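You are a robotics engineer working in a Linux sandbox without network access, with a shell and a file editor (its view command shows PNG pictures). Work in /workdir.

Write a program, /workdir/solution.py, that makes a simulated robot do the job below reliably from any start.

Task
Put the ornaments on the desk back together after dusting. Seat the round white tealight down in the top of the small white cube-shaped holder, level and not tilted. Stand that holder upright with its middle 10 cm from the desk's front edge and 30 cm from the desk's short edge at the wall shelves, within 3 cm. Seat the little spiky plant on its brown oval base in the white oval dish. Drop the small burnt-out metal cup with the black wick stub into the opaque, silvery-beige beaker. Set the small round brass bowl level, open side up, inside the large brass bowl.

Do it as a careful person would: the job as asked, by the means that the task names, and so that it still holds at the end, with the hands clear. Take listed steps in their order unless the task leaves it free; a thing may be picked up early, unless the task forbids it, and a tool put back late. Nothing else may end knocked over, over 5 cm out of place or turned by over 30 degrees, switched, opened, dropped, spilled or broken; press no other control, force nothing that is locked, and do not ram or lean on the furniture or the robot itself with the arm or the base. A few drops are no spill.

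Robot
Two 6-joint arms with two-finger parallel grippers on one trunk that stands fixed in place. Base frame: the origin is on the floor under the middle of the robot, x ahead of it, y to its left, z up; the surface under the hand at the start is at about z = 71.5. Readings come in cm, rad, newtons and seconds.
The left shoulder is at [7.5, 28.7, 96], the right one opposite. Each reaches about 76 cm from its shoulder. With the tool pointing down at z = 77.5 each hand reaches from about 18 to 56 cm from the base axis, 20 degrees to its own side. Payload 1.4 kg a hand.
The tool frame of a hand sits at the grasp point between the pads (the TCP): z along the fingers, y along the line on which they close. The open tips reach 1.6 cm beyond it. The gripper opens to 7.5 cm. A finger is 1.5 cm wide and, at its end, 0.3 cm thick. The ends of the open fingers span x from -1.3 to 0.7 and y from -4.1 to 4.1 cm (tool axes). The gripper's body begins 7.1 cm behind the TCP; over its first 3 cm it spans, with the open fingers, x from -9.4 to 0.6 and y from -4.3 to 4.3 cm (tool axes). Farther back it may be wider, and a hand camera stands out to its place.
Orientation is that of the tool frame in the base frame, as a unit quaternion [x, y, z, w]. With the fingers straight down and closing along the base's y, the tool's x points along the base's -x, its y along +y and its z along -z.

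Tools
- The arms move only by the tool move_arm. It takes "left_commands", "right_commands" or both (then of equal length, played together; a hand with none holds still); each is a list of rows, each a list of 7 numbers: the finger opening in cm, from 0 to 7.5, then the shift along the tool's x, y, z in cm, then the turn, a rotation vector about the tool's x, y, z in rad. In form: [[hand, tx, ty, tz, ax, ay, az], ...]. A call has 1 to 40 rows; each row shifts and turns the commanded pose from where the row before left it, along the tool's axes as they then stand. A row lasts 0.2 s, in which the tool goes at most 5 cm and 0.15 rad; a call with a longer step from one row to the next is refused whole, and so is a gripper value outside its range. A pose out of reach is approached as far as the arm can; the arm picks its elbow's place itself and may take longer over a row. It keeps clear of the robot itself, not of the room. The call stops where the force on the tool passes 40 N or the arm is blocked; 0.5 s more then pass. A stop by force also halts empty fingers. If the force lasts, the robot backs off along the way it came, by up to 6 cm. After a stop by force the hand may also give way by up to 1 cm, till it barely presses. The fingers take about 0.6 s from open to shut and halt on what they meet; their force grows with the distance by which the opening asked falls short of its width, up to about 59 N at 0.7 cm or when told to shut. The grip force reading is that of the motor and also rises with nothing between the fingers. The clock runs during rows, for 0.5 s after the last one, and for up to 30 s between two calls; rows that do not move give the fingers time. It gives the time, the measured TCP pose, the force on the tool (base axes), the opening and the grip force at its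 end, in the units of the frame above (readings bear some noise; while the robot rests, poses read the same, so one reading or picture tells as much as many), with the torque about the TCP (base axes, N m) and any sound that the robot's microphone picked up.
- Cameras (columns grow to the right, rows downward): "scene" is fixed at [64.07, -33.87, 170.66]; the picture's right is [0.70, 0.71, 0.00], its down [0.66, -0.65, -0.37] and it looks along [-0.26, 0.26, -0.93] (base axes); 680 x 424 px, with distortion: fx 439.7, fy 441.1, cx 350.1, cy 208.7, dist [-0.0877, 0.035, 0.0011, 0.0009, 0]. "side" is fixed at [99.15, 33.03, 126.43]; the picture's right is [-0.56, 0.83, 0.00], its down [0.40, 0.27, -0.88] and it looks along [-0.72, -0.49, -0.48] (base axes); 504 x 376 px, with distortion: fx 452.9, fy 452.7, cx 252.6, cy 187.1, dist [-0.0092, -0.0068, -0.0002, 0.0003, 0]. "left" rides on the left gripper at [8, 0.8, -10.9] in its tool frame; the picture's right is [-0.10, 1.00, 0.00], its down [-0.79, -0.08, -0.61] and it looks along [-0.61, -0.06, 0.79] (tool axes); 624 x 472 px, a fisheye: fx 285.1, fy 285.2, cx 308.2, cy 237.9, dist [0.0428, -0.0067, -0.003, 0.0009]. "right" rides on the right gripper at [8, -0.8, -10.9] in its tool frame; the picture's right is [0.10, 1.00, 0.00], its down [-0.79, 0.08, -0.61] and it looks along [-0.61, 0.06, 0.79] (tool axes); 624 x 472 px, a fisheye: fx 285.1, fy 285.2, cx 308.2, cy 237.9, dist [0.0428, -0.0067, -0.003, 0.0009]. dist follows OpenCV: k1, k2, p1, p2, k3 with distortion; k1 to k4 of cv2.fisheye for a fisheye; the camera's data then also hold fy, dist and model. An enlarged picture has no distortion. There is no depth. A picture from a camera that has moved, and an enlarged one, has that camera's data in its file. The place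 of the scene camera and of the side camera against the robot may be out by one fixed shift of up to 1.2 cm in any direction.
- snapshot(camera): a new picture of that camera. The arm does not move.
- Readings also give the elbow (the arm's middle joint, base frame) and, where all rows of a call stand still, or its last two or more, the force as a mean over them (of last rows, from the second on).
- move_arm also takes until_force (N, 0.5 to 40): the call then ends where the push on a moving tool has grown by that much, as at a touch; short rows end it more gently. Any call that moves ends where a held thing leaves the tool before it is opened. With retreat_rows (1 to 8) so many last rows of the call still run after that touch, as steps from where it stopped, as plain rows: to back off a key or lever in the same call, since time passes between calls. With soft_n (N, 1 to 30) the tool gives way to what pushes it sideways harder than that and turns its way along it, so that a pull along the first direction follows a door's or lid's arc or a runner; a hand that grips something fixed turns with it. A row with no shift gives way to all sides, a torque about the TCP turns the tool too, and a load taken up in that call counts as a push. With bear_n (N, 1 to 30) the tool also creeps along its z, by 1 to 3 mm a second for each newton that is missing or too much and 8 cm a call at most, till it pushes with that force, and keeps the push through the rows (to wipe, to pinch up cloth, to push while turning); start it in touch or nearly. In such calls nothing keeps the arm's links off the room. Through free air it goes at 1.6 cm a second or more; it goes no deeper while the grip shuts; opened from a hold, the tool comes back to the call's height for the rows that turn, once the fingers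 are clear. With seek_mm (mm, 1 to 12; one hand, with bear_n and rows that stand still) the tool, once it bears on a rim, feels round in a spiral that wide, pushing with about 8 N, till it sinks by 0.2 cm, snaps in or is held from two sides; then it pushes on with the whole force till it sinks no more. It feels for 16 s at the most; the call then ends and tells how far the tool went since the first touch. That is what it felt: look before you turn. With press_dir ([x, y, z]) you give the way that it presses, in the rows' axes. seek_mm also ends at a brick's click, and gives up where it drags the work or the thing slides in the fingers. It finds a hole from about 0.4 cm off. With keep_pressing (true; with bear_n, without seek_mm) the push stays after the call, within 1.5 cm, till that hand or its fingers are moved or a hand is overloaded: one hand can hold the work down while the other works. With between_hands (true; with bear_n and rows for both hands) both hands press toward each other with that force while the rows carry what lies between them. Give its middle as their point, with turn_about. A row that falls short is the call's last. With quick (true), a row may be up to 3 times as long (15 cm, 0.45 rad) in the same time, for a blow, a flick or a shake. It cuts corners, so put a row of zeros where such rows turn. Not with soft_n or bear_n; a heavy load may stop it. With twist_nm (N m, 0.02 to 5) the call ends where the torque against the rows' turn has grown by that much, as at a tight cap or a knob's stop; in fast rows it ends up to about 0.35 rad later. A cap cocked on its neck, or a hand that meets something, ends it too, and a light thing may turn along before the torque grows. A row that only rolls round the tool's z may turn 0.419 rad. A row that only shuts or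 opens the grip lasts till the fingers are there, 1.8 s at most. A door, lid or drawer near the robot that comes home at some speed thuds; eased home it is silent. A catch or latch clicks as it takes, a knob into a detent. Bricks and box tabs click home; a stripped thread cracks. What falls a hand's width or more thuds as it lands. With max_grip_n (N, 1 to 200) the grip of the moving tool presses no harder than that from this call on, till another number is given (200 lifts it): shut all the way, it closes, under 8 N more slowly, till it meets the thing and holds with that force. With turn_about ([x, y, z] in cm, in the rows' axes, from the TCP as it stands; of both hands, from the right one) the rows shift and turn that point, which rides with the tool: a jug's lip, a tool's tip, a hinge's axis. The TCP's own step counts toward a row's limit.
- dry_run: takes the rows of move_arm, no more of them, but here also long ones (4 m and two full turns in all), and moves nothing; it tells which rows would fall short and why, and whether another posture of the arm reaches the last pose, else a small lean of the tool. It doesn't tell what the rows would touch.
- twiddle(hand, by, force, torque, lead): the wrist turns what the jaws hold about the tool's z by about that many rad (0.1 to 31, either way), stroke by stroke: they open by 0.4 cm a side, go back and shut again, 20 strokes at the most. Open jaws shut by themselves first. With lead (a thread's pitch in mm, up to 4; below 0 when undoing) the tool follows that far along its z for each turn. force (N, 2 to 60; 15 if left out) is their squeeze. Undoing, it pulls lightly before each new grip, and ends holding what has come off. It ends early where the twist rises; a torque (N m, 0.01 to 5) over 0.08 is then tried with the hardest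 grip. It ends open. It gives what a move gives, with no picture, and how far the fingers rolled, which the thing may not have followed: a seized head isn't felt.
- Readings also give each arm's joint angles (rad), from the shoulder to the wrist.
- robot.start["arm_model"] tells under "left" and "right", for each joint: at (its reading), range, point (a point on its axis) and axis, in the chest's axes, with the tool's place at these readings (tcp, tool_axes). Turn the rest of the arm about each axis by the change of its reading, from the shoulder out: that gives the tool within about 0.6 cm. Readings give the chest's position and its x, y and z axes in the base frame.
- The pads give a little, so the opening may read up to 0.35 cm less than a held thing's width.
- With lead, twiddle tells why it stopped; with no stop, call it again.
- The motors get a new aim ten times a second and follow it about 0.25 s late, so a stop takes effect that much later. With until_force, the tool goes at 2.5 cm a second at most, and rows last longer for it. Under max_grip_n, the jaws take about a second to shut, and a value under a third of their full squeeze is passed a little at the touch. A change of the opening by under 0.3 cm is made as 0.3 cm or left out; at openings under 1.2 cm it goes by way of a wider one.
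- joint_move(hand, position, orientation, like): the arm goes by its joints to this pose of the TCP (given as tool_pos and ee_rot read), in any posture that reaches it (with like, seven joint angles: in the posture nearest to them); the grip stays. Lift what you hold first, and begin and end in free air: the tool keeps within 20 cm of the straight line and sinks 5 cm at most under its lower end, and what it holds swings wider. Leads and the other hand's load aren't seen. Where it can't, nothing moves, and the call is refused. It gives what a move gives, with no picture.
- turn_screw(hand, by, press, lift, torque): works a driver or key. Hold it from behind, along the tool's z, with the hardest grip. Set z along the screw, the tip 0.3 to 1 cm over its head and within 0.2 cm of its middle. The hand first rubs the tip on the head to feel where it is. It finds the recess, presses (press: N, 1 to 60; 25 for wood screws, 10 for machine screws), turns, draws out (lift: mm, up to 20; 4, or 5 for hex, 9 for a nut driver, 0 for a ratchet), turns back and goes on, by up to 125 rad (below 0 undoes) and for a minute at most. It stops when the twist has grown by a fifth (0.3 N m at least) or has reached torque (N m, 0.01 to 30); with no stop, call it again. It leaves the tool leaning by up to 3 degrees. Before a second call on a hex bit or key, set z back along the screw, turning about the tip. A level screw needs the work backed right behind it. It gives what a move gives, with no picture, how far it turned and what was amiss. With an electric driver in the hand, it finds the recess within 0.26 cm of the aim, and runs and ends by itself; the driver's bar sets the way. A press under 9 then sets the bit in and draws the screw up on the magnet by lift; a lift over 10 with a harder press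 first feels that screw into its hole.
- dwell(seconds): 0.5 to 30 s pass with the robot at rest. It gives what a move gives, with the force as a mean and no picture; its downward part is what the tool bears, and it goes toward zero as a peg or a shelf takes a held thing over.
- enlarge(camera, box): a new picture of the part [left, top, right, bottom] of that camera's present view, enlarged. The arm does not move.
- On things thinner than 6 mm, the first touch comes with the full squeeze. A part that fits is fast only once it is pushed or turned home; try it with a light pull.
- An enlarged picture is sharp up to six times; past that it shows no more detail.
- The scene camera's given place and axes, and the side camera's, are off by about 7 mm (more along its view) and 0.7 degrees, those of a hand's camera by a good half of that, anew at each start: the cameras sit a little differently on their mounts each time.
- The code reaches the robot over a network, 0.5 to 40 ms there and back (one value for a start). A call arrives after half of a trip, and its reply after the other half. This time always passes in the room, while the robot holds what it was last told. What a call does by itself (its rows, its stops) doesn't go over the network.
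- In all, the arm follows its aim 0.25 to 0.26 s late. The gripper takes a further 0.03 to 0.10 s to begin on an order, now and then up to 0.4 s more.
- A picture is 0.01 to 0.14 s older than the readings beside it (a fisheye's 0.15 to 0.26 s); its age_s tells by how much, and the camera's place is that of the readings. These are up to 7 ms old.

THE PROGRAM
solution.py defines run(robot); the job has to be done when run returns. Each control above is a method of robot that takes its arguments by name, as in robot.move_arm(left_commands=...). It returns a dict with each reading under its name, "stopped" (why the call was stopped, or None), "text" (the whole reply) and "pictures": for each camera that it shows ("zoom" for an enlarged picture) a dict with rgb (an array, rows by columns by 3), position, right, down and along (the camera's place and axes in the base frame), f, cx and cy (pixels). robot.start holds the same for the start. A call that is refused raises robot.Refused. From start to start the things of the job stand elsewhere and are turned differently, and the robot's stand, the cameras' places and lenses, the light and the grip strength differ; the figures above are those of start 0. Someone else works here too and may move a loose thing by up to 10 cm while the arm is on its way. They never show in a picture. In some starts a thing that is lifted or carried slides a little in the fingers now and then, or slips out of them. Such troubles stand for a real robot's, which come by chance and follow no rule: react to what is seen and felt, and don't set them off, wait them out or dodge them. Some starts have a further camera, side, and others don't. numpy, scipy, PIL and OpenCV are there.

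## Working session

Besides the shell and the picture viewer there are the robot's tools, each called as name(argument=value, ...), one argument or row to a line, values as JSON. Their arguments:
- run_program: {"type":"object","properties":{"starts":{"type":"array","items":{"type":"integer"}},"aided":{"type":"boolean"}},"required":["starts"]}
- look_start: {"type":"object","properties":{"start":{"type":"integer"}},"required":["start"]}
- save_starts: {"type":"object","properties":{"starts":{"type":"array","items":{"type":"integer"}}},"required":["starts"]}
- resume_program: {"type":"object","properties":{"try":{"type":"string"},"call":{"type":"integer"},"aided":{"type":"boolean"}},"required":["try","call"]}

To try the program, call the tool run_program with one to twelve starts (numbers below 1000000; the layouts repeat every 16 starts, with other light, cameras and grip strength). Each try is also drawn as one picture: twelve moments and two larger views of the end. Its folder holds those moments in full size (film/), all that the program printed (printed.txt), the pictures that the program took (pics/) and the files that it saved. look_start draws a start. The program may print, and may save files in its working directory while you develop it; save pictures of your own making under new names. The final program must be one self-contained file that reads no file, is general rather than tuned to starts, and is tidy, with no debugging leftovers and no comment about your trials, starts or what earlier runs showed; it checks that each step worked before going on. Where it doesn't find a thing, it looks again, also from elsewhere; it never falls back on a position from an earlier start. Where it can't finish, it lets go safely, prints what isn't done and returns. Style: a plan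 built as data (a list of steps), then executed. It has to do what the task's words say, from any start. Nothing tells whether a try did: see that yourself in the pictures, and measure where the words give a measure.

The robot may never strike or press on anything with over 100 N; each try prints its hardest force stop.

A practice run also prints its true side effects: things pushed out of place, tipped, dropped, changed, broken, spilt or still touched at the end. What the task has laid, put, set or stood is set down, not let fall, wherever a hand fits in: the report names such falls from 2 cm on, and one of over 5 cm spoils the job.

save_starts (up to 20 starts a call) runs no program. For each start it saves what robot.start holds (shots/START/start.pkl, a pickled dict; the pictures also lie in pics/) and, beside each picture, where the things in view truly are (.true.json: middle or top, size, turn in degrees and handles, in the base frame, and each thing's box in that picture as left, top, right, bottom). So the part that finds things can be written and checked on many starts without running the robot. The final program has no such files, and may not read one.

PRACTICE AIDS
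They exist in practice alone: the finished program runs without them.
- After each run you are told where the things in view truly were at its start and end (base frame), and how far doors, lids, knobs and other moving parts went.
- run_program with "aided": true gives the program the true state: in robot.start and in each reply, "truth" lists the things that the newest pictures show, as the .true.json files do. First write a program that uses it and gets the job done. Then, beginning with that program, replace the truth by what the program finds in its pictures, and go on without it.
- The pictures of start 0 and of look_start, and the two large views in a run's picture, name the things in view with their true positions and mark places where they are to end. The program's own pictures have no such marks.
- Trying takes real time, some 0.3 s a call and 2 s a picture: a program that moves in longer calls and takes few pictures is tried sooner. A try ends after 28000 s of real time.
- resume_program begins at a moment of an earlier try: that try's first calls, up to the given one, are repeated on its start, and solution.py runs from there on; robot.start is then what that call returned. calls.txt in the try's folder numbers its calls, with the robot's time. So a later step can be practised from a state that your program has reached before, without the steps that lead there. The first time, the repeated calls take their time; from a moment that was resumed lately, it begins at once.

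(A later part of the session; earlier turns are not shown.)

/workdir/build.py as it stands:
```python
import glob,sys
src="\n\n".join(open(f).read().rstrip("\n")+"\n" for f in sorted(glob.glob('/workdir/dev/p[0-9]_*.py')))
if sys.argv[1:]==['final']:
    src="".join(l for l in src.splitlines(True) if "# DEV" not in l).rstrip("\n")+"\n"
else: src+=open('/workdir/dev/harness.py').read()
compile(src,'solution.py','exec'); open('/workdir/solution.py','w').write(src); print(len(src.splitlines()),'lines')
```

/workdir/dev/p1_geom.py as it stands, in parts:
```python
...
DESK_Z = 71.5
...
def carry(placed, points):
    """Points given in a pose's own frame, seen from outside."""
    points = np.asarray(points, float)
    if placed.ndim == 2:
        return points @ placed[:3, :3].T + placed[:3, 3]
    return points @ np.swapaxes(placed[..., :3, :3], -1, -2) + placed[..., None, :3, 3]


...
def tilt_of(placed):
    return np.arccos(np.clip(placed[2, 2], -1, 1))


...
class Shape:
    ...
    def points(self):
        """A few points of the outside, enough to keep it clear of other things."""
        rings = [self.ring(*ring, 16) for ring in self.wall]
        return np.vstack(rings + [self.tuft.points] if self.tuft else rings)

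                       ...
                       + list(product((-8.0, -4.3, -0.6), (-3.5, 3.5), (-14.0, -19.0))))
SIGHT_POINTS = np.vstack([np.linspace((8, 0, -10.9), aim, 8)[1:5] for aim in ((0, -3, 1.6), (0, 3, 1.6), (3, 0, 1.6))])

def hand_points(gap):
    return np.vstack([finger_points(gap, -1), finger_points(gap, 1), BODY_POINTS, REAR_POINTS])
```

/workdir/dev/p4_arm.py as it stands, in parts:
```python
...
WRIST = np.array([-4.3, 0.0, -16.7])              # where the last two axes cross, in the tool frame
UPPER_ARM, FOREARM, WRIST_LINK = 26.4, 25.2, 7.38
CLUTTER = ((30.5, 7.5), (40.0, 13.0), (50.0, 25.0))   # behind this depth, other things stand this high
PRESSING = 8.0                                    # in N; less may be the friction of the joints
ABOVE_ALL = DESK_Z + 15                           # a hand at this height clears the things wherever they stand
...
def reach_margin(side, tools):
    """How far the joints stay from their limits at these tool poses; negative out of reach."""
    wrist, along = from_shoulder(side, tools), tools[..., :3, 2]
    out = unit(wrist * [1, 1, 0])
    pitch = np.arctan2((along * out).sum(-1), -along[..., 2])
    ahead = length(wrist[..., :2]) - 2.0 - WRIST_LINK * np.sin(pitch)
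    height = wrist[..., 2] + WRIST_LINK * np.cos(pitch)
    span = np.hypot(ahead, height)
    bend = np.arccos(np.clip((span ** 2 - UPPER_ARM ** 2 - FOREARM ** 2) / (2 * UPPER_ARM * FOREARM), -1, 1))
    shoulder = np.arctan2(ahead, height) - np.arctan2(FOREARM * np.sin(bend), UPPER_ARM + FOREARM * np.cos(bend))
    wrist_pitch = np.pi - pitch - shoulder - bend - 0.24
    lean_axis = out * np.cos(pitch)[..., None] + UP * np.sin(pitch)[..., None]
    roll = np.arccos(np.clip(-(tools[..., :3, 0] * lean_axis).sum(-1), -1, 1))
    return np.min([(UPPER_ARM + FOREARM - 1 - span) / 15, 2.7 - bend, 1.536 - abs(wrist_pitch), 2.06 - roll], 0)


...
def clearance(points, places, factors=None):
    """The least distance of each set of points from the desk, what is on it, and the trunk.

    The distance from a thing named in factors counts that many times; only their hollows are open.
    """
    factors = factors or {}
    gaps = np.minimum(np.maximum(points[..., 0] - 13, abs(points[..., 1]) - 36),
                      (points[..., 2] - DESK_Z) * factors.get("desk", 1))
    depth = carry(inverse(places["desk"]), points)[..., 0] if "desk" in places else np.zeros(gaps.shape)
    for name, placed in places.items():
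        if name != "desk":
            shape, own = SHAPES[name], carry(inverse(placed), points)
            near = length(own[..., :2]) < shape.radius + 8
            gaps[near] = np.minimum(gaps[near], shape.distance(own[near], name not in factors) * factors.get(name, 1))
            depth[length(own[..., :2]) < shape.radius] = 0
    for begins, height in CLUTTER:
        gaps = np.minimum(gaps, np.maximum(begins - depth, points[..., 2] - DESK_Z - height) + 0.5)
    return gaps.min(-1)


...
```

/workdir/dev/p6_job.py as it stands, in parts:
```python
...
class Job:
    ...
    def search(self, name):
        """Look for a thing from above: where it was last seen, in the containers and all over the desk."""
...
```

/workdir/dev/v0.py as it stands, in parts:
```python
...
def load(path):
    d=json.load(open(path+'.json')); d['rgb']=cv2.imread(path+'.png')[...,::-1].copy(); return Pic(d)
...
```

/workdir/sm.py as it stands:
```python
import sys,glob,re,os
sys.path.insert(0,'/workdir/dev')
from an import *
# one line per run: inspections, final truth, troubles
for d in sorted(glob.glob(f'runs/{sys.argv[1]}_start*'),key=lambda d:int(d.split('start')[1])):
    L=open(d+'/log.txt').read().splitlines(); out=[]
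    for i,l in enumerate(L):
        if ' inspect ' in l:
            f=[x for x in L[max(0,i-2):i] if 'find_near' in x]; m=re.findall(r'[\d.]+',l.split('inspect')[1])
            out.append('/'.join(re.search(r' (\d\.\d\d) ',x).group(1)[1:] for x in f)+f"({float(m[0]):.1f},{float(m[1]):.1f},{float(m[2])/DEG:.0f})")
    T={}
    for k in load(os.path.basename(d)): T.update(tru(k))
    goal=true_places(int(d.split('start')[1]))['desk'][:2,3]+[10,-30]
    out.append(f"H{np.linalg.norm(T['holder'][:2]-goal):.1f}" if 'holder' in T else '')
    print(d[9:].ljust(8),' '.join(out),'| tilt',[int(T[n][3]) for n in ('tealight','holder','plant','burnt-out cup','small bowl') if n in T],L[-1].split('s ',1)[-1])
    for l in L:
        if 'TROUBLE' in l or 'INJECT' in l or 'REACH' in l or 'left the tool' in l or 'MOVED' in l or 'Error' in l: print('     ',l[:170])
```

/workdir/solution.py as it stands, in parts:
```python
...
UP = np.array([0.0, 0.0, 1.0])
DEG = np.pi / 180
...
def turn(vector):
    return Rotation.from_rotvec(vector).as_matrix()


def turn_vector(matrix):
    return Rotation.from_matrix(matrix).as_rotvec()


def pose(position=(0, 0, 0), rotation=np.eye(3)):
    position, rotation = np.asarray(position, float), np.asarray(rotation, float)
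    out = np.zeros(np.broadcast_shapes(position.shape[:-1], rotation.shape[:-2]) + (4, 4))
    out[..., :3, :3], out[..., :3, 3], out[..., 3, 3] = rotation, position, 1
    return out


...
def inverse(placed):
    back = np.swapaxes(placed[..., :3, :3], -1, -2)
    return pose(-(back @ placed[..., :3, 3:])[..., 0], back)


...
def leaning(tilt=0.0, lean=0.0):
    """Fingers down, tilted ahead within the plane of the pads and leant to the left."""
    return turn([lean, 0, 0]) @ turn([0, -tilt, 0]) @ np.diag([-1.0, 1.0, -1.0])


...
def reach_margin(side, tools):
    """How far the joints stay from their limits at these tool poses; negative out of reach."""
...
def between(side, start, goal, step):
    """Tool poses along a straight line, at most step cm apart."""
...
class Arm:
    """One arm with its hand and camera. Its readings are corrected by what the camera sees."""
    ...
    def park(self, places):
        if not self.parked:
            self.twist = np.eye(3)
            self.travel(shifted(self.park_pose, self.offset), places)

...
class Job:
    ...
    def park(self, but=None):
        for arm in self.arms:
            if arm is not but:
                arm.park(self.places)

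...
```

```bash
cd /workdir; python sm.py 036 | cut -c1-200 | awk '!/no hand has room/ || c++<1' | grep -v "^start1\(07\|08\|09\|10\|11\|14\|15\)"
```

```text
start105 .00(0.1,0.3,5) .68/.97(0.1,0.0,0) .58(0.3,0.1,1) .97(0.1,0.1,1) .98(1.1,0.1,6) H0.2 | tilt [0, 0, 0, 0, 0] real 1147.30 cpu 146.45
         m159 r n=7 g=7.5 d=[ 1.59 -0.29  2.55] pos=[29.94, -13.62, 79.67] F=[0.1, -0.2, 2.3] gap=7.5 gf=0.1  REACH ["row 4 (row 4: the arm would meet the robot's body; short b
         m162 r n=6 g=5.8 d=[ 1.05 -0.27  1.69] pos=[29.83, -13.58, 79.5] F=[0.9, 0.3, 1.0] gap=6.03 gf=0.1  REACH ["row 1 (row 1: the arm would meet the robot's body; short by
         m165 r n=5 g=5.8 d=[ 0.85 -0.23  1.6 ] pos=[29.89, -13.57, 79.15] F=[0.2, -0.4, 1.8] gap=5.73 gf=0.0  REACH ["row 1 (row 1: the arm would meet the robot's body; short 
         m168 r n=5 g=5.8 d=[ 0.68 -0.28  1.33] pos=[29.9, -13.69, 78.27] F=[0.2, 0.2, 3.5] gap=5.73 gf=0.0  REACH ["row 2 (row 2: the arm would meet the robot's body; short by
         m171 r n=7 g=5.8 d=[ 1.55 -0.15  2.57] pos=[29.81, -13.75, 77.7] F=[-0.1, 0.8, 1.5] gap=5.73 gf=0.0  REACH ["row 2 (row 2: the arm would meet the robot's body; short b
         m175 r n=7 g=5.8 d=[ 1.51 -0.06  2.6 ] pos=[29.8, -13.76, 77.69] F=[-0.5, 0.1, 2.4] gap=5.73 gf=0.2  REACH ["row 1 (row 1: the arm would meet the robot's body; short b
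         m186 r n=9 g=0.0 d=[-1.59  0.01 -2.54] pos=[29.65, -14.11, 74.7] F=[1.8, 1.9, -2.7] gap=3.69 gf=10.2  REACH ["row 4 (row 4: the arm would meet the robot's body; short 
         m189 r n=7 g=0.0 d=[-1.59 -0.02 -2.54] pos=[29.62, -14.18, 75.1] F=[1.8, 3.0, -4.6] gap=3.69 gf=9.8  REACH ["row 1 (row 1: the arm would meet the robot's body; short b
         m191 r n=7 g=0.0 d=[-1.59 -0.02 -2.54] pos=[29.61, -14.16, 75.11] F=[1.6, 2.2, -2.8] gap=3.69 gf=10.3  REACH ["row 1 (row 1: the arm would meet the robot's body; short
         m193 r n=7 g=0.0 d=[-1.59 -0.02 -2.54] pos=[29.61, -14.16, 75.11] F=[0.8, 1.0, -3.0] gap=3.69 gf=9.8  REACH ["row 1 (row 1: the arm would meet the robot's body; short 
      #194 304s TROUBLE the right arm stopped on its way (out of reach)
         m196 r n=17 g=0.0 d=[-5.62  0.69  1.52] pos=[29.62, -14.16, 75.12] F=[0.8, 1.3, -2.5] gap=3.69 gf=9.7  REACH ["row 1 (row 1: the arm would meet the robot's body; short
         m198 r n=17 g=0.0 d=[-5.62  0.7   1.52] pos=[29.62, -14.17, 75.12] F=[0.9, 1.0, -2.9] gap=3.69 gf=10.8  REACH ["row 1 (row 1: the arm would meet the robot's body; shor
         m200 r n=17 g=0.0 d=[-5.62  0.7   1.52] pos=[29.62, -14.17, 75.12] F=[0.3, 1.2, -2.7] gap=3.69 gf=10.3  REACH ["row 1 (row 1: the arm would meet the robot's body; shor
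         m204 r n=14 g=5.0 d=[ -7.14   0.06 -11.46] pos=[29.54, -14.19, 75.02] F=[0.2, 0.7, -2.3] gap=4.89 gf=0.0  REACH ["row 2 (row 2: the arm would meet the robot's body; sh
         m206 r n=10 g=5.0 d=[ -6.     0.72 -10.05] pos=[29.44, -14.33, 77.22] F=[0.4, 0.2, -2.4] gap=4.89 gf=0.0  REACH ["row 2 (row 2: the arm would meet the robot's body; sh
         m208 r n=9 g=5.0 d=[-4.88  0.56 -8.17] pos=[29.45, -14.37, 77.27] F=[0.6, 0.3, -5.2] gap=4.89 gf=0.2  REACH ["row 1 (row 1: the arm would meet the robot's body; short 
         m210 r n=9 g=5.0 d=[-4.86  0.54 -8.13] pos=[29.44, -14.41, 77.65] F=[-0.7, 0.4, -1.7] gap=4.89 gf=0.0  REACH ["row 1 (row 1: the arm would meet the robot's body; short
      #211 322s TROUBLE the right arm stopped on its way (out of reach)
         m213 r n=9 g=5.0 d=[-2.82  0.12 -4.72] pos=[29.46, -14.39, 77.66] F=[-0.4, 0.1, -2.3] gap=4.89 gf=0.0  REACH ["row 1 (row 1: the arm would meet the robot's body; short
         m215 r n=9 g=5.0 d=[-4.66  0.54 -7.79] pos=[29.47, -14.39, 77.66] F=[0.0, 0.2, -2.3] gap=4.89 gf=0.1  REACH ["row 1 (row 1: the arm would meet the robot's body; short 
         m217 r n=9 g=5.0 d=[-4.65  0.54 -7.78] pos=[29.48, -14.38, 77.67] F=[-0.1, -0.9, -2.7] gap=4.89 gf=0.1  REACH ["row 1 (row 1: the arm would meet the robot's body; shor
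         m219 r n=9 g=5.0 d=[-4.65  0.54 -7.78] pos=[29.49, -14.37, 77.68] F=[-0.1, 0.2, -1.7] gap=4.89 gf=0.0  REACH ["row 1 (row 1: the arm would meet the robot's body; short
      #220 331s TROUBLE the right arm stopped on its way (out of reach)
         m222 r n=9 g=5.0 d=[-2.82  0.12 -4.72] pos=[29.48, -14.34, 77.68] F=[0.1, 0.5, -3.1] gap=4.89 gf=0.1  REACH ["row 1 (row 1: the arm would meet the robot's body; short 
         m224 r n=9 g=5.0 d=[-4.65  0.56 -7.76] pos=[29.49, -14.33, 77.69] F=[-0.3, 0.4, -1.5] gap=4.89 gf=0.1  REACH ["row 1 (row 1: the arm would meet the robot's body; short
         m226 r n=9 g=5.0 d=[-4.65  0.56 -7.76] pos=[29.46, -14.38, 77.97] F=[-0.5, 0.6, -1.2] gap=4.89 gf=0.0  REACH ["row 1 (row 1: the arm would meet the robot's body; short
         m228 r n=8 g=5.0 d=[-4.49  0.48 -7.52] pos=[29.47, -14.36, 77.99] F=[-0.1, 0.5, -2.0] gap=4.89 gf=0.1  REACH ["row 1 (row 1: the arm would meet the robot's body; short
      #229 340s TROUBLE the right arm stopped on its way (out of reach)
         m231 r n=9 g=5.0 d=[-2.82  0.11 -4.72] pos=[29.48, -14.35, 78.0] F=[0.4, 0.8, -1.9] gap=4.89 gf=0.1  REACH ["row 1 (row 1: the arm would meet the robot's body; short b
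         m233 r n=8 g=5.0 d=[-4.48  0.5  -7.5 ] pos=[29.49, -14.34, 78.01] F=[-0.6, 0.1, -1.3] gap=4.89 gf=0.1  REACH ["row 1 (row 1: the arm would meet the robot's body; short
         m235 r n=8 g=5.0 d=[-4.48  0.5  -7.49] pos=[29.5, -14.34, 78.02] F=[0.7, -0.3, -1.9] gap=4.89 gf=0.0  REACH ["row 1 (row 1: the arm would meet the robot's body; short 
         m237 r n=8 g=5.0 d=[-4.47  0.5  -7.48] pos=[29.51, -14.33, 78.02] F=[0.8, 0.6, -2.0] gap=4.89 gf=0.0  REACH ["row 1 (row 1: the arm would meet the robot's body; short 
      #238 349s TROUBLE the right arm stopped on its way (out of reach)
         m240 r n=9 g=5.0 d=[-2.82  0.12 -4.72] pos=[29.5, -14.31, 78.03] F=[0.3, 0.1, -1.7] gap=4.89 gf=0.1  REACH ["row 1 (row 1: the arm would meet the robot's body; short b
         m242 r n=8 g=5.0 d=[-4.46  0.51 -7.47] pos=[29.44, -14.37, 78.41] F=[0.3, 1.4, -2.9] gap=4.89 gf=0.0  REACH ["row 1 (row 1: the arm would meet the robot's body; short 
         m244 r n=8 g=5.0 d=[-4.27  0.47 -7.15] pos=[29.4, -14.4, 78.83] F=[0.3, -0.3, -3.0] gap=4.89 gf=0.1  REACH ["row 1 (row 1: the arm would meet the robot's body; short b
         m246 r n=8 g=5.0 d=[-4.06  0.45 -6.79] pos=[29.45, -14.37, 79.41] F=[0.4, 0.0, -4.1] gap=4.89 gf=0.0  REACH ["row 1 (row 1: the arm would meet the robot's body; short 
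      #247 358s TROUBLE the right arm stopped on its way (out of reach)
start106 .00(0.1,0.2,1) .64/.99(0.4,0.0,0) .51(1.5,0.6,4) .99(0.1,0.3,1) .98(0.6,0.1,0) H0.4 | tilt [0, 0, 0, 0, 0] real 1128.70 cpu 139.01
      #14 32s TROUBLE the plant is not where it was
start112 .97(0.1,0.1,1) .66/.91(0.5,0.0,0) .52(0.3,0.1,3) .98(0.1,0.1,0) .98(0.9,0.1,4) H0.7 | tilt [0, 0, 47, 0, 0] real 1084.40 cpu 130.25
start113 .97(0.2,0.3,2) .62/.97(0.4,0.0,0) .96(0.1,0.1,1) .97(0.6,0.1,1) H0.5 | tilt [0, 0, 0, 0, 0] real 1316.33 cpu 184.71
      #162 237s MOVED the plant was moved
      #179 262s MOVED the hand stays 2.5 cm from its aim
      #199 292s MOVED the hand stays 2.0 cm from its aim
      #199 292s TROUBLE no hand has room and reach for the plant
start120 .95(0.0,0.2,1) .63/.92(0.5,0.0,0) .57(0.3,0.1,0) .89(0.1,0.1,2) .99(0.8,0.1,1) H0.1 | tilt [0, 0, 0, 0, 0] real 1223.56 cpu 135.60
      #179 284s TROUBLE there is no room or reach to place the burnt-out cup
      #250 402s MOVED the small bowl was moved
```

```bash
cd /workdir && grep "m159 \|m175 \|m186 \|m206 " runs/036_start105/log.txt | cut -c60-520; grep " grip right" runs/036_start105/log.txt | head -4; grep -B2 -A1 "m159 " runs/036_start105/log.txt | grep drift | cut -c1-200; grep -l "robot's body" runs/*/log.txt; python - <<'E'
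import pickle,json
st=pickle.load(open('shots/0/start.pkl','rb'))
print(json.dumps(st['arm_model']['right'])[:1200])
E
```

```text
2, 79.67] F=[0.1, -0.2, 2.3] gap=7.5 gf=0.1  REACH ["row 4 (row 4: the arm would meet the robot's body; short by 0.6 cm and 0.0 rad)"][0.759, 0.232, 0.0, 2.389, 0.354, 2.098, 1.388] 
, 77.69] F=[-0.5, 0.1, 2.4] gap=5.73 gf=0.2  REACH ["row 1 (row 1: the arm would meet the robot's body; short by 0.7 cm and 0.0 rad)"][0.757, 0.295, 0.0, 2.421, 0.26, 2.094, 1.391] 
1, 74.7] F=[1.8, 1.9, -2.7] gap=3.69 gf=10.2  REACH ["row 4 (row 4: the arm would meet the robot's body; short by 0.4 cm and 0.0 rad)"][0.754, 0.403, 0.0, 2.45, 0.124, 2.096, 1.381] 
14.33, 77.22] F=[0.4, 0.2, -2.4] gap=4.89 gf=0.0  REACH ["row 2 (row 2: the arm would meet the robot's body; short by 1.0 cm and 0.0 rad)"][0.75, 0.3, 0.0, 2.438, 0.246, 2.091, 1.374] 
#13 9s grip right [ 0.09 -0.04  2.25] yaw 157 tilt 180.0 8.90
#13 9s grip right [ 0.09 -0.04  2.25] yaw 157 tilt 180.0 8.90
#62 92s grip right [-0.  -0.6  4.8] yaw -90 tilt 180.0 8.81
#62 92s grip right [-0.  -0.6  4.8] yaw -90 tilt 180.0 8.81
#158 268s drift [ 1.37 -4.37 -0.1 ] [-3.67  1.84 -0.16] tool [ 31.37 -18.01  82.02]
runs/016_start57/log.txt
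runs/018_start86/log.txt
runs/036_start105/log.txt
{"at": [0.43092, 0.10123, 0.0, 1.50919, 1.52734, 1.56364, 0.4311], "range": [[-2.58309, 3.01942], [-1.53589, 2.05949], [0.0, 0.0], [0.03491, 3.05433], [-1.53589, 1.53589], [0.03491, 3.10669], [-2.05949, 2.05949]], "point": [[6.0, -30.0, -4.09], [7.82, -29.16, 0.0], [7.82, -29.16, 0.0], [10.24, -28.05, 26.26], [32.7, -17.72, 31.29], [36.32, -16.06, 23.9], [32.73, -17.68, 20.36]], "axis": [[0.0, 0.0, 1.0], [-0.4178, 0.9086, 0.0], [0.0, 0.0, 0.0], [-0.4178, 0.9086, 0.0], [-0.4178, 0.9086, 0.0], [-0.9085, -0.4178, -0.0039], [0.0005, 0.0081, -1.0]], "slides": [false, false, false, false, false, false, false], "tcp": [28.34, -17.57, 7.26], "tool_axes": [[-1.0, 0.0002, -0.0005], [0.0002, 1.0, 0.0081], [0.0005, 0.0081, -1.0]]}
```

```bash
cd /workdir && cat > dev/x5.py <<'E'

def _run(robot):
    import re
    arm = Arm(robot, "right"); left = Arm(robot, "left"); left.park({}); out = []
    rng = np.random.default_rng(1)
    for i in range(260):
        yaw, tilt, lean, y, z = rng.uniform([-90, -15, -1, -42, 73], [110, 42, 1, 8, 92])
        lean = 20 * round(lean * 0.7)
        R = turn(yaw * DEG * UP) @ leaning(tilt * DEG, lean * DEG)
        poses = [pose([40 - 0.75 * k, y, z], R) for k in range(34)]
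        if reach_margin("right", np.array(poses[:16])).min() < 0.03: continue
        way = list(between("right", arm.tool, poses[0], 50)); way = way[::max(1, len(way) // 4)][:5] + poses
        rows, here = [], arm.tool
        for there in way:
            c = inverse(here) @ there; rows.append([7.5, *map(float, c[:3, 3]), *map(float, turn_vector(c[:3, :3]))]); here = there
        try: r = robot.dry_run(right_commands=rows)
        except robot.Refused as e: print(e); continue
        out.append((np.array(way), r["text"]))
    pickle.dump(out, open("dry.pkl", "wb")); print(len(out), out[0][1][:600])
E
python build.py; cat dev/x5.py >> solution.py
```

```text
1850 lines
```

run_program(
  starts=[105],
  aided=true,
)

```text
start 105: the program ran to its end; ended at 9 s after 223 calls; force stops 0; side effects: none; picture: runs/037_start105/film.png
truly, at the start (base frame, cm): tealight middle [36.0, 4.9, 72.3], turned 128.0 degrees; tealight holder top [34.5, -6.8, 75.3], turned 98.0 degrees; tealight holder middle [34.5, -6.8, 74.5], turned 98.0 degrees; desk top [71.5, -40.0, 71.5], turned -90.0 degrees; air plant middle [36.0, 14.5, 77.2], turned 36.0 degrees; white dish top [51.3, 21.8, 72.1], turned -90.0 degrees; spent tealight middle [31.0, -15.6, 72.3], turned -149.0 degrees; candle glass middle [52.7, -7.9, 76.2], turned 129.0 degrees; small metal bowl middle [36.2, -30.2, 74.2], turned -161.0 degrees; metal bowl top [58.0, -29.0, 71.9], turned -90.0 degrees; oval dish middle [51.3, 21.8, 74.3], turned -90.0 degrees; large metal bowl middle [58.0, -29.0, 75.2], turned -90.0 degrees
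truly, at the end (base frame, cm): tealight middle [36.0, 4.9, 72.3], turned 128.0 degrees; tealight holder top [34.5, -6.8, 75.3], turned 98.0 degrees; tealight holder middle [34.5, -6.8, 74.5], turned 98.0 degrees; desk top [71.5, -40.0, 71.5], turned -90.0 degrees; air plant middle [36.0, 14.5, 77.2], turned 36.0 degrees; white dish top [51.3, 21.8, 72.1], turned -90.0 degrees; spent tealight middle [31.0, -15.6, 72.3], turned -149.0 degrees; candle glass middle [52.7, -7.9, 76.2], turned 129.0 degrees; small metal bowl middle [36.2, -30.2, 74.2], turned -161.0 degrees; metal bowl top [58.0, -29.0, 71.9], turned -90.0 degrees; large metal bowl middle [58.0, -29.0, 75.2], turned -90.0 degrees
222 right hand would fall short: row 17, 18, 19, 20, 21, 22, 23, 24, 25, 26, 27, 28, 29, 30, 31, 32, 33, 34, 35, 36, 37, 38 (row 17: the arm would meet the robot's body; short by 0.8 cm and 0.0 rad; no clear posture reaches the last pose from here)
```

```bash
cd /workdir && cat > dev/t47.py <<'E'
from an import *
import re
D=pickle.load(open('runs/037_start105/dry.pkl','rb')); rows=[]; other=Counter()
for way,text in D:
    m=re.search(r'\(row (\d+): ([^;]*)',text)
    if not m: other['none']+=1; continue
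    k=int(m.group(1))-1; n=len(way)-34
    if "body" not in m.group(2): other[m.group(2)[:40]]+=1; continue
    if k<=n: other['early']+=1; continue
    t=way[k]; P=carry(t,hand_points(7.5)); i=P[:,0].argmin()
    wr=carry(t,WRIST)
    rows.append((*t[:3,3],np.arctan2(-t[0,1],t[1,1])/DEG,180-tilt_of(t)/DEG,*P[i],*hand_points(7.5)[i],*wr,reach_margin('right',t)))
print(other); rows=np.array(rows); np.set_printoptions(precision=1,suppress=True,linewidth=200)
print(len(rows)); print(rows[np.argsort(rows[:,6])][::3])
E
python dev/t47.py
```

```text
Counter({'none': 25, 'joint 6 at its end (1 is at the shoulder': 8})
189
[[ 20.5 -41.7  78.   48.3   4.8  12.3 -47.6  89.2  10.7   2.2 -10.3  24.3 -37.5  94.3   0.3]
 [ 16.8 -33.9  88.6  36.4  36.9   3.8 -43.2  94.5  10.7   2.2 -13.   16.  -41.5 104.1   0.3]
 [ 22.  -41.   78.5  88.3   8.9  15.9 -42.5  84.3   0.7   6.   -6.   22.  -39.3  95.7  -0. ]
 [ 22.8 -27.5  77.5  65.   29.9  14.1 -40.9  83.5  10.7   2.2 -13.   20.8 -31.7  94.1   0.1]
 [ 25.  -33.2  74.3  37.1   5.3  14.2 -38.6  86.3  10.7   2.2 -13.   27.2 -31.6  91.4   0.3]
 [ 30.2 -41.1  76.1 -19.6  27.7  14.9 -38.   82.6  10.7  -2.2 -13.   26.5 -39.8  92.9   0.3]
 [ 16.8 -30.4  89.   56.7   4.3   9.5 -37.5 100.1  10.7   2.2 -10.3  19.8 -25.8 105.3   0.4]
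 [ 17.5 -29.   89.   38.3  33.6   3.5 -37.2  93.9  10.7   2.2 -13.   13.1 -32.5 105.2   0.2]
 [ 21.2 -37.1  82.8  72.8   2.6  15.3 -35.8  87.8   0.7   6.   -5.   22.7 -32.3  99.2   0.3]
 [ 21.2 -35.4  82.6 -74.6  12.8  14.9 -35.   88.3   0.7  -6.   -6.   21.4 -35.8  99.9   0.2]
 [ 22.  -23.5  78.7  68.7   3.2  15.8 -33.4  91.   10.7   2.2 -13.   23.2 -20.4  95.6   0.3]
 [ 19.8 -31.4  87.4  81.2  22.1   9.7 -32.5 103.9  -0.6   3.5 -19.   14.2 -29.1 103.6   0.1]
 [ 22.8 -35.5  79.2 -24.1  19.6   8.7 -31.6  87.9  10.7  -2.2 -13.   21.3 -34.8  96.4   0.1]
 [ 23.5 -38.7  76.2  99.4   4.9  16.1 -30.9  82.   -9.4   6.   -5.   23.  -35.9  93.2  -0. ]
 [ 22.  -29.4  78.4 -81.6   8.8  16.  -30.3  83.5   0.7  -6.   -5.   23.  -36.1  94.3   0.2]
 [ 17.5 -31.8  78.    0.7   7.4   8.2 -29.7  89.6  10.7   2.2 -10.3  23.9 -31.7  94.    0.3]
 [ 28.  -23.7  81.5  27.3  32.9  12.7 -29.2  86.6  10.7   2.2 -13.   23.2 -26.2  97.9   0.1]
 [ 22.8 -29.5  80.6 -12.9  16.9   8.6 -28.5  89.9  10.7  -2.2 -13.   22.  -29.3  97.8   0.1]
 [ 19.8 -22.7  89.8  21.9  20.2   9.8 -28.1  99.7  10.7   2.2 -10.3  25.  -26.8 105.7   0.5]
 [ 17.5 -31.2  80.9 -12.9  24.2  10.3 -27.2  93.4  10.7  -2.2 -10.3  26.6 -27.9  95.1   0.4]
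 [ 22.  -26.2  76.9  88.1  10.6  16.  -25.8  82.    0.7   6.   -5.   22.2 -18.9  92.6   0.3]
 [ 19.  -26.   86.2 -15.9   3.6   7.3 -25.   98.5  10.7  -2.2 -13.   22.1 -26.9 103.1   0.4]
 [ 28.8 -21.6  82.2  17.7  35.6  12.6 -24.5  86.6  10.7   2.2 -13.   22.8 -23.5  98.3   0.1]
 [ 19.8 -22.2  77.    2.5  20.    9.1 -24.1  87.4  10.7   2.2 -10.3  24.3 -27.7  92.7   0.2]
 [ 20.5 -26.5  83.1  66.1  13.9  15.2 -23.5  88.2   0.7   6.   -5.   23.8 -19.   98.3   0.5]
 [ 24.2 -20.7  73.4   3.7  20.8  14.8 -23.1  84.8  10.7   2.2 -10.3  30.5 -25.9  88.6   0.5]
 [ 19.8 -24.3  83.3 -13.8  23.5   4.7 -22.9  91.   10.7  -2.2 -13.   17.1 -23.7 100.4   0.1]
 [ 29.5 -28.3  78.4 -30.   31.4  14.6 -22.3  84.   10.7  -2.2 -13.   25.1 -25.8  94.9   0.2]
 [ 19.8  -8.5  86.2  71.5  35.4  14.4 -21.9  90.3  10.7   2.2 -10.3  23.7 -14.6 101.8   0.5]
 [ 24.2 -17.9  76.5  69.8  29.7  13.1 -21.   92.1  -0.6   3.5 -19.   17.9 -18.1  92.6   0. ]
 [ 22.  -16.4  83.9  68.5  24.1  12.6 -20.5  97.4  10.7   2.2 -13.   20.2  -6.9  98.2   0.7]
 [ 21.2 -29.8  82.4 -54.4  20.7  11.  -19.2  90.8  10.7  -2.2 -13.   20.1 -28.3  99.5   0.2]
 [ 19.8 -31.2  86.2 -63.3  30.9  10.7 -18.1  91.9  10.7  -2.2 -13.   17.5 -26.9 102.8   0.2]
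 [ 19.  -12.9  83.3  43.    6.4  10.6 -17.8  94.7  10.7   2.2 -10.3  23.5  -8.8  99.4   0.7]
 [ 28.8 -23.8  82.8 -33.   39.4  13.7 -16.6  86.1  10.7  -2.2 -13.   22.6 -19.8  98.5   0.3]
 [ 19.  -18.4  79.5 -25.6   2.    8.7 -15.9  90.2  10.7  -2.2 -10.3  23.4 -20.5  96.    0.3]
 [ 30.2 -14.5  73.5  -5.3  32.2  14.1 -15.2  78.8  10.7  -2.2 -13.   25.  -14.   89.9   0.3]
 [ 19.8 -14.8  84.9 -67.9  22.4  15.3 -15.1  90.6   0.7  -5.9  -4.1  25.7 -13.7 101.    0.2]
 [ 21.2  -6.6  78.9  46.3  10.1  10.8 -14.3  89.8  10.7   2.2 -13.   22.2  -5.6  96.1   0.7]
 [ 22.   -2.6  78.8  60.7  15.7  13.3 -13.5  88.4  10.7   2.2 -13.   21.8  -2.9  96.    0.7]
 [ 25.8  -1.9  76.6  46.7  29.9  13.3 -11.8  82.6  10.7   2.2 -13.   22.6  -5.2  93.3   0.5]
 [ 19.   -8.3  83.8  32.3  13.1  11.  -10.7  96.3  10.7   2.2 -10.3  25.7  -4.   99.1   0.6]
 [ 21.2 -20.1  73.9 -51.5  20.8  14.8 -10.3  83.2  10.7  -2.2 -10.3  27.4 -18.4  89.9   0.6]
 [ 22.8 -11.2  73.6   3.2   9.8  13.8  -9.5  85.6  10.7   2.2 -10.3  29.8 -10.8  89.3   0.8]
 [ 22.8 -19.   74.2  93.5  12.7  16.1  -8.9  78.   -9.4   6.   -6.   22.3 -11.2  89.5   0.5]
 [ 22.    4.9  73.4  69.3  23.3  14.7  -8.3  81.1  10.7   2.2 -13.   21.1   2.5  90.5   0.8]
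 [ 19.8  -4.5  86.4  61.   22.5   9.6  -8.1  99.5  10.7   2.2 -13.   18.6   4.5 101.1   0.4]
 [ 19.   -1.7  88.8  74.9  33.6   8.   -7.3 103.7  -0.6   3.5 -19.   12.4  -4.  104.6   0.6]
 [ 28.  -16.4  80.  -44.8  32.   15.1  -6.7  85.4  10.7  -2.2 -13.   24.3 -12.7  96.5   0.5]
 [ 31.   -7.3  82.9 -12.   40.6  14.3  -6.   85.8  10.7  -2.2 -13.   23.6  -5.7  98.4   0.7]
 [ 24.2   0.8  77.2  21.3  21.9  13.1  -5.4  88.4  10.7   2.2 -13.   27.9  -4.1  93.3   0.8]
 [ 18.2  -6.2  82.3   3.3  23.9   3.1  -4.9  89.9  10.7   2.2 -13.   15.4  -6.4  99.3   0.5]
 [ 25.8 -16.5  75.7 -58.3  39.3  15.2  -3.6  79.   10.7  -2.2 -13.   21.9 -10.3  91.4   0.1]
 [ 19.8  -2.6  86.1  83.2   3.8  13.6  -3.   92.    0.7   6.   -6.   20.1   0.5 103.    0.7]
 [ 25.8   5.2  77.5  38.8  17.1  13.4  -1.9  86.8  10.7   2.2 -13.   25.1   4.7  94.7   1. ]
 [ 17.5   3.7  85.   18.5  20.8   6.7  -1.   94.3  10.7   2.2 -10.3  21.8  -1.  101.    0.9]
 [ 26.5  -9.1  75.2 -47.6  18.9  15.2   0.   84.   10.7  -2.2 -13.   25.6  -8.1  92.4   0.4]
 [ 21.2  -8.8  81.7 -64.3   6.4  14.    1.2  93.4  10.7  -2.2 -13.   22.3 -10.9  98.7   0.1]
 [ 19.   -2.   85.2 -34.8   9.    7.4   3.4  96.4  10.7  -2.2 -13.   20.4  -2.9 102.4   0.4]
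 [ 22.   -0.9  78.7  91.7  28.   15.8   4.9  87.6  -9.4   6.   -5.   22.1  -4.9  95.5   0.6]
 [ 19.8   0.5  84.5 -29.3  41.9   4.2   6.7  87.   10.7  -2.2 -13.   12.8   4.3  99.8   0.1]
 [ 19.    7.4  80.7   5.3  21.4   4.1   8.2  88.9  10.7   2.2 -13.   16.9   7.2  97.8   0.9]
 [ 31.    7.   76.8 -18.5  38.9  14.7  10.1  80.2  10.7  -2.2 -13.   24.2   9.2  92.5   0.6]]
```

```bash
cd /workdir && python - <<'E'
import sys; sys.path.insert(0,'/workdir/dev'); from ed import sub
sub('p4_arm.py','''    return np.min([(UPPER_ARM + FOREARM - 1 - span) / 15, 2.7 - bend, 1.536 - abs(wrist_pitch), 2.06 - roll], 0)
''','''    off_trunk = (abs(carry(tools, HAND_CORNERS)) - TRUNK).max(-1).min(-1)
    return np.min([(UPPER_ARM + FOREARM - 1 - span) / 15, 2.7 - bend, 1.536 - abs(wrist_pitch), 2.06 - roll,
                   off_trunk / 15], 0)
''')
sub('p4_arm.py','''"""How far the joints stay from their limits at these tool poses; negative out of reach."""''','''"""How far the joints stay from their limits, and the hand from the trunk; negative out of reach."""''')
sub('p4_arm.py','''UPPER_ARM, FOREARM, WRIST_LINK = 26.4, 25.2, 7.38
''','''UPPER_ARM, FOREARM, WRIST_LINK = 26.4, 25.2, 7.38
TRUNK = np.array([16.3, 45.0, 93.0])              # the far corner of the space that the robot keeps its hands out of
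''')
sub('p4_arm.py','''    """The least distance of each set of points from the desk, what is on it, and the trunk.
''','''    """The least distance of each set of points from the desk and what is on it.
''')
sub('p4_arm.py','''    gaps = np.minimum(np.maximum(points[..., 0] - 13, abs(points[..., 1]) - 36),
                      (points[..., 2] - DESK_Z) * factors.get("desk", 1))
''','''    gaps = (points[..., 2] - DESK_Z) * factors.get("desk", 1)
''')
sub('p1_geom.py','''SIGHT_POINTS =''','''HAND_CORNERS = np.array([*product((-9.4, 0.7), (-6, 6), [-5]), *product([10.7], (-2.2, 2.2), (-10.3, -13))])
SIGHT_POINTS =''')
E
python build.py; cat > dev/t47.py <<'E'
from an import *
import re
D=pickle.load(open('runs/037_start105/dry.pkl','rb')); out=[]
for way,text in D:
    m=re.search(r'\(row (\d+): ([^;]*)',text)
    if not m or "body" not in m.group(2): continue
    k=int(m.group(1))-1; n=len(way)-34; mg=reach_margin('right',way[n:]); first=np.argmax(mg<0.03) if (mg<0.03).any() else 99
    out.append(k-n-first)
    if out[-1]<1: t=way[k]; print(out[-1],t[:3,3],mg[k-n].round(2))
print(np.percentile(np.array(out)*.75,[0,5,25,50,75,100]))
for run,n in (('036_start105',160),('036_start105',176),('018_start86',0),('016_start57',0)):
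    if not n: n=int([l for l in open(f'runs/{run}/log.txt') if "robot's body" in l][0].split()[0][1:])+1
    k=[k for k in load(run) if k['n']>=n and k['arm']][0]; print(run,k['n'],n,k['arm']['reading'][:3,3],reach_margin(k['arm']['side'],k['arm']['reading']))
E
python dev/t47.py; cat dev/t11.py dev/t40.py | head -60
```

```text
1853 lines
-70 [ 18.25 -33.97  91.43] 0.2
0 [17.5  -3.17 84.65] -0.01
0 [ 22.75 -19.03  74.18] -0.01
-67 [ 16.   -31.42  88.79] 0.05
-1 [ 17.5  -22.98  86.78] 0.05
-1 [ 16.75 -30.41  88.98] 0.05
-76 [ 22.75 -31.94  91.78] 0.12
0 [19.   -8.27 83.84] -0.01
-2 [ 21.25 -31.34  87.79] 0.12
0 [ 19.   -25.99  86.18] 0.01
-73 [ 20.5  -32.98  88.61] 0.03
0 [22.   -6.41 76.82] -0.01
-76 [ 22.75 -20.38  89.85] 0.15
0 [22.75 -5.5  81.18] -0.01
-68 [ 16.75 -24.84  91.88] 0.25
-74 [ 21.25 -36.55  90.97] 0.14
0 [ 22.   -29.38  78.43] -0.02
0 [22.   -9.6  78.05] -0.02
0 [ 22.   -26.23  76.95] -0.02
-72 [ 19.75 -22.7   89.83] 0.24
0 [ 20.5  -34.43  73.54] -0.01
0 [22.75  1.39 75.04] -0.02
-70 [ 18.25 -26.33  88.97] 0.11
[-57.    -1.2    1.5    2.25   5.25  17.25]
036_start105 161 160 [ 29.93 -13.62  79.66] -0.037418849948962316
036_start105 178 176 [ 29.8  -13.76  77.69] -0.044607940510352266
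018_start86 192 191 [27.96  1.22 80.76] 0.026318142701051053
016_start57 479 478 [ 29.69 -14.19  80.91] -0.05679249300145876
from common import *
class R: pass
for s in range(16):
    r=R(); r.start=pickle.load(open(f'shots/{s}/start.pkl','rb')); job=Job(r); job.map.places=true_places(s); out=[]; t=time.time()
    for step in PLAN:
        c=job.choose_grip(step,job.places); seat=np.eye(4)
        if c:
            arm,g=c; i=int(round(np.arcsin(abs(g[2,0]))/DEG)); tool=job.places[step.thing]@g; sc=job.rate_seats(arm,step,inverse(g),job.places); seat=seats(step)[sc.argmax()]; t2=letting_go(step,job.places,seat,inverse(g))
            tk=job.rate(arm,step,tool[None],hand_points(step.opening),{n:p for n,p in job.places.items() if CONTAINERS.get(n)!=step.thing},[step.thing])[0]
            o=f"{arm.side[0]}{i} {tk:.1f}/{sc.max():.1f}"+('*' if length(seat[:2,3])>0 else '')
        else: o='NONE'
        job.map.put(step.thing,anchor(step,job.places)@seat)
        if step.target!='desk': job.map.contents[step.thing]=inverse(job.places[step.target])@job.places[step.thing]
        p=anchor(step,job.places)[:3,3]; cost,tool,arm=min(((*a.vantage(p,job.places),a) for a in job.arms),key=lambda w:w[0])
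        out.append(o+f" v{np.arccos(unit((tool@arm.mount)[:3,3]-p)[2])/DEG:.0f}")
    print(s,' | '.join(o.ljust(16) for o in out),round(time.time()-t,1))
from common import *
class R: pass
rng=np.random.default_rng(int(sys.argv[1])); N=int(sys.argv[2]); fails=Counter(); t0=time.time()
def gap(n,P):
    ring=SHAPES[n].ring(*np.max(SHAPES[n].wall,0),32); pts=carry(P[n],ring)
    return min(SHAPES[o].beyond([np.max(SHAPES[o].wall,0)],carry(inverse(p),pts)).min() for o,p in P.items() if o not in (n,'desk') and not(is_home(o,P) and CONTAINERS[o]==n) and not is_home(o,P))
def apply(job,step):
    c=job.choose_grip(step,job.places)
    if not c: return False
    arm,g=c; sc=job.rate_seats(arm,step,inverse(g),job.places); seat=seats(step)[sc.argmax()]
    job.map.put(step.thing,anchor(step,job.places)@seat)
    if step.target!='desk': job.map.contents[step.thing]=inverse(job.places[step.target])@job.places[step.thing]
    return True
starts={s:pickle.load(open(f'shots/{s}/start.pkl','rb')) for s in range(16)}; TP={s:true_places(s) for s in range(16)}
only=[int(x) for x in sys.argv[3:]] or range(5)
for it in range(N):
    s=int(rng.integers(16)); r=R(); r.start=starts[s]; job=Job(r); P=job.map.places=dict(TP[s]); i=rng.choice(only); step=PLAN[i]
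    for st in PLAN[:i]:
        job.map.put(st.thing,anchor(st,P))
        if st.target!='desk': job.map.contents[st.thing]=inverse(P[st.target])@P[st.thing]
    n=step.thing if rng.random()<.7 or step.target=='desk' else step.target; was=P[n]
    for _ in range(200):
        a=rng.uniform(0,6.3); d=rng.uniform(5,10); job.map.put(n,shifted(was@standing(0,0,0,rng.uniform(-12,12)*DEG),[d*np.cos(a),d*np.sin(a),0]))
        q=carry(inverse(P['desk']),P[n][:3,3])
        if gap(n,P)>1.3 and SHAPES[n].radius*.8+1<q[0]<28.5 and P[n][0,3]<58 and q[1]<-5: break
    else: continue
    if apply(job,step): fails['direct']+=1; continue
    m=job.making_room(step); where=P[n][:2,3].copy(); g=gap(n,P); ok=apply(job,m) and apply(job,step)
    fails['room' if ok else 'FAIL']+=1
    print(s,step.thing,'moved',n,where,round(g,1),'room:',m.thing,ok)
print(fails,time.time()-t0)
```

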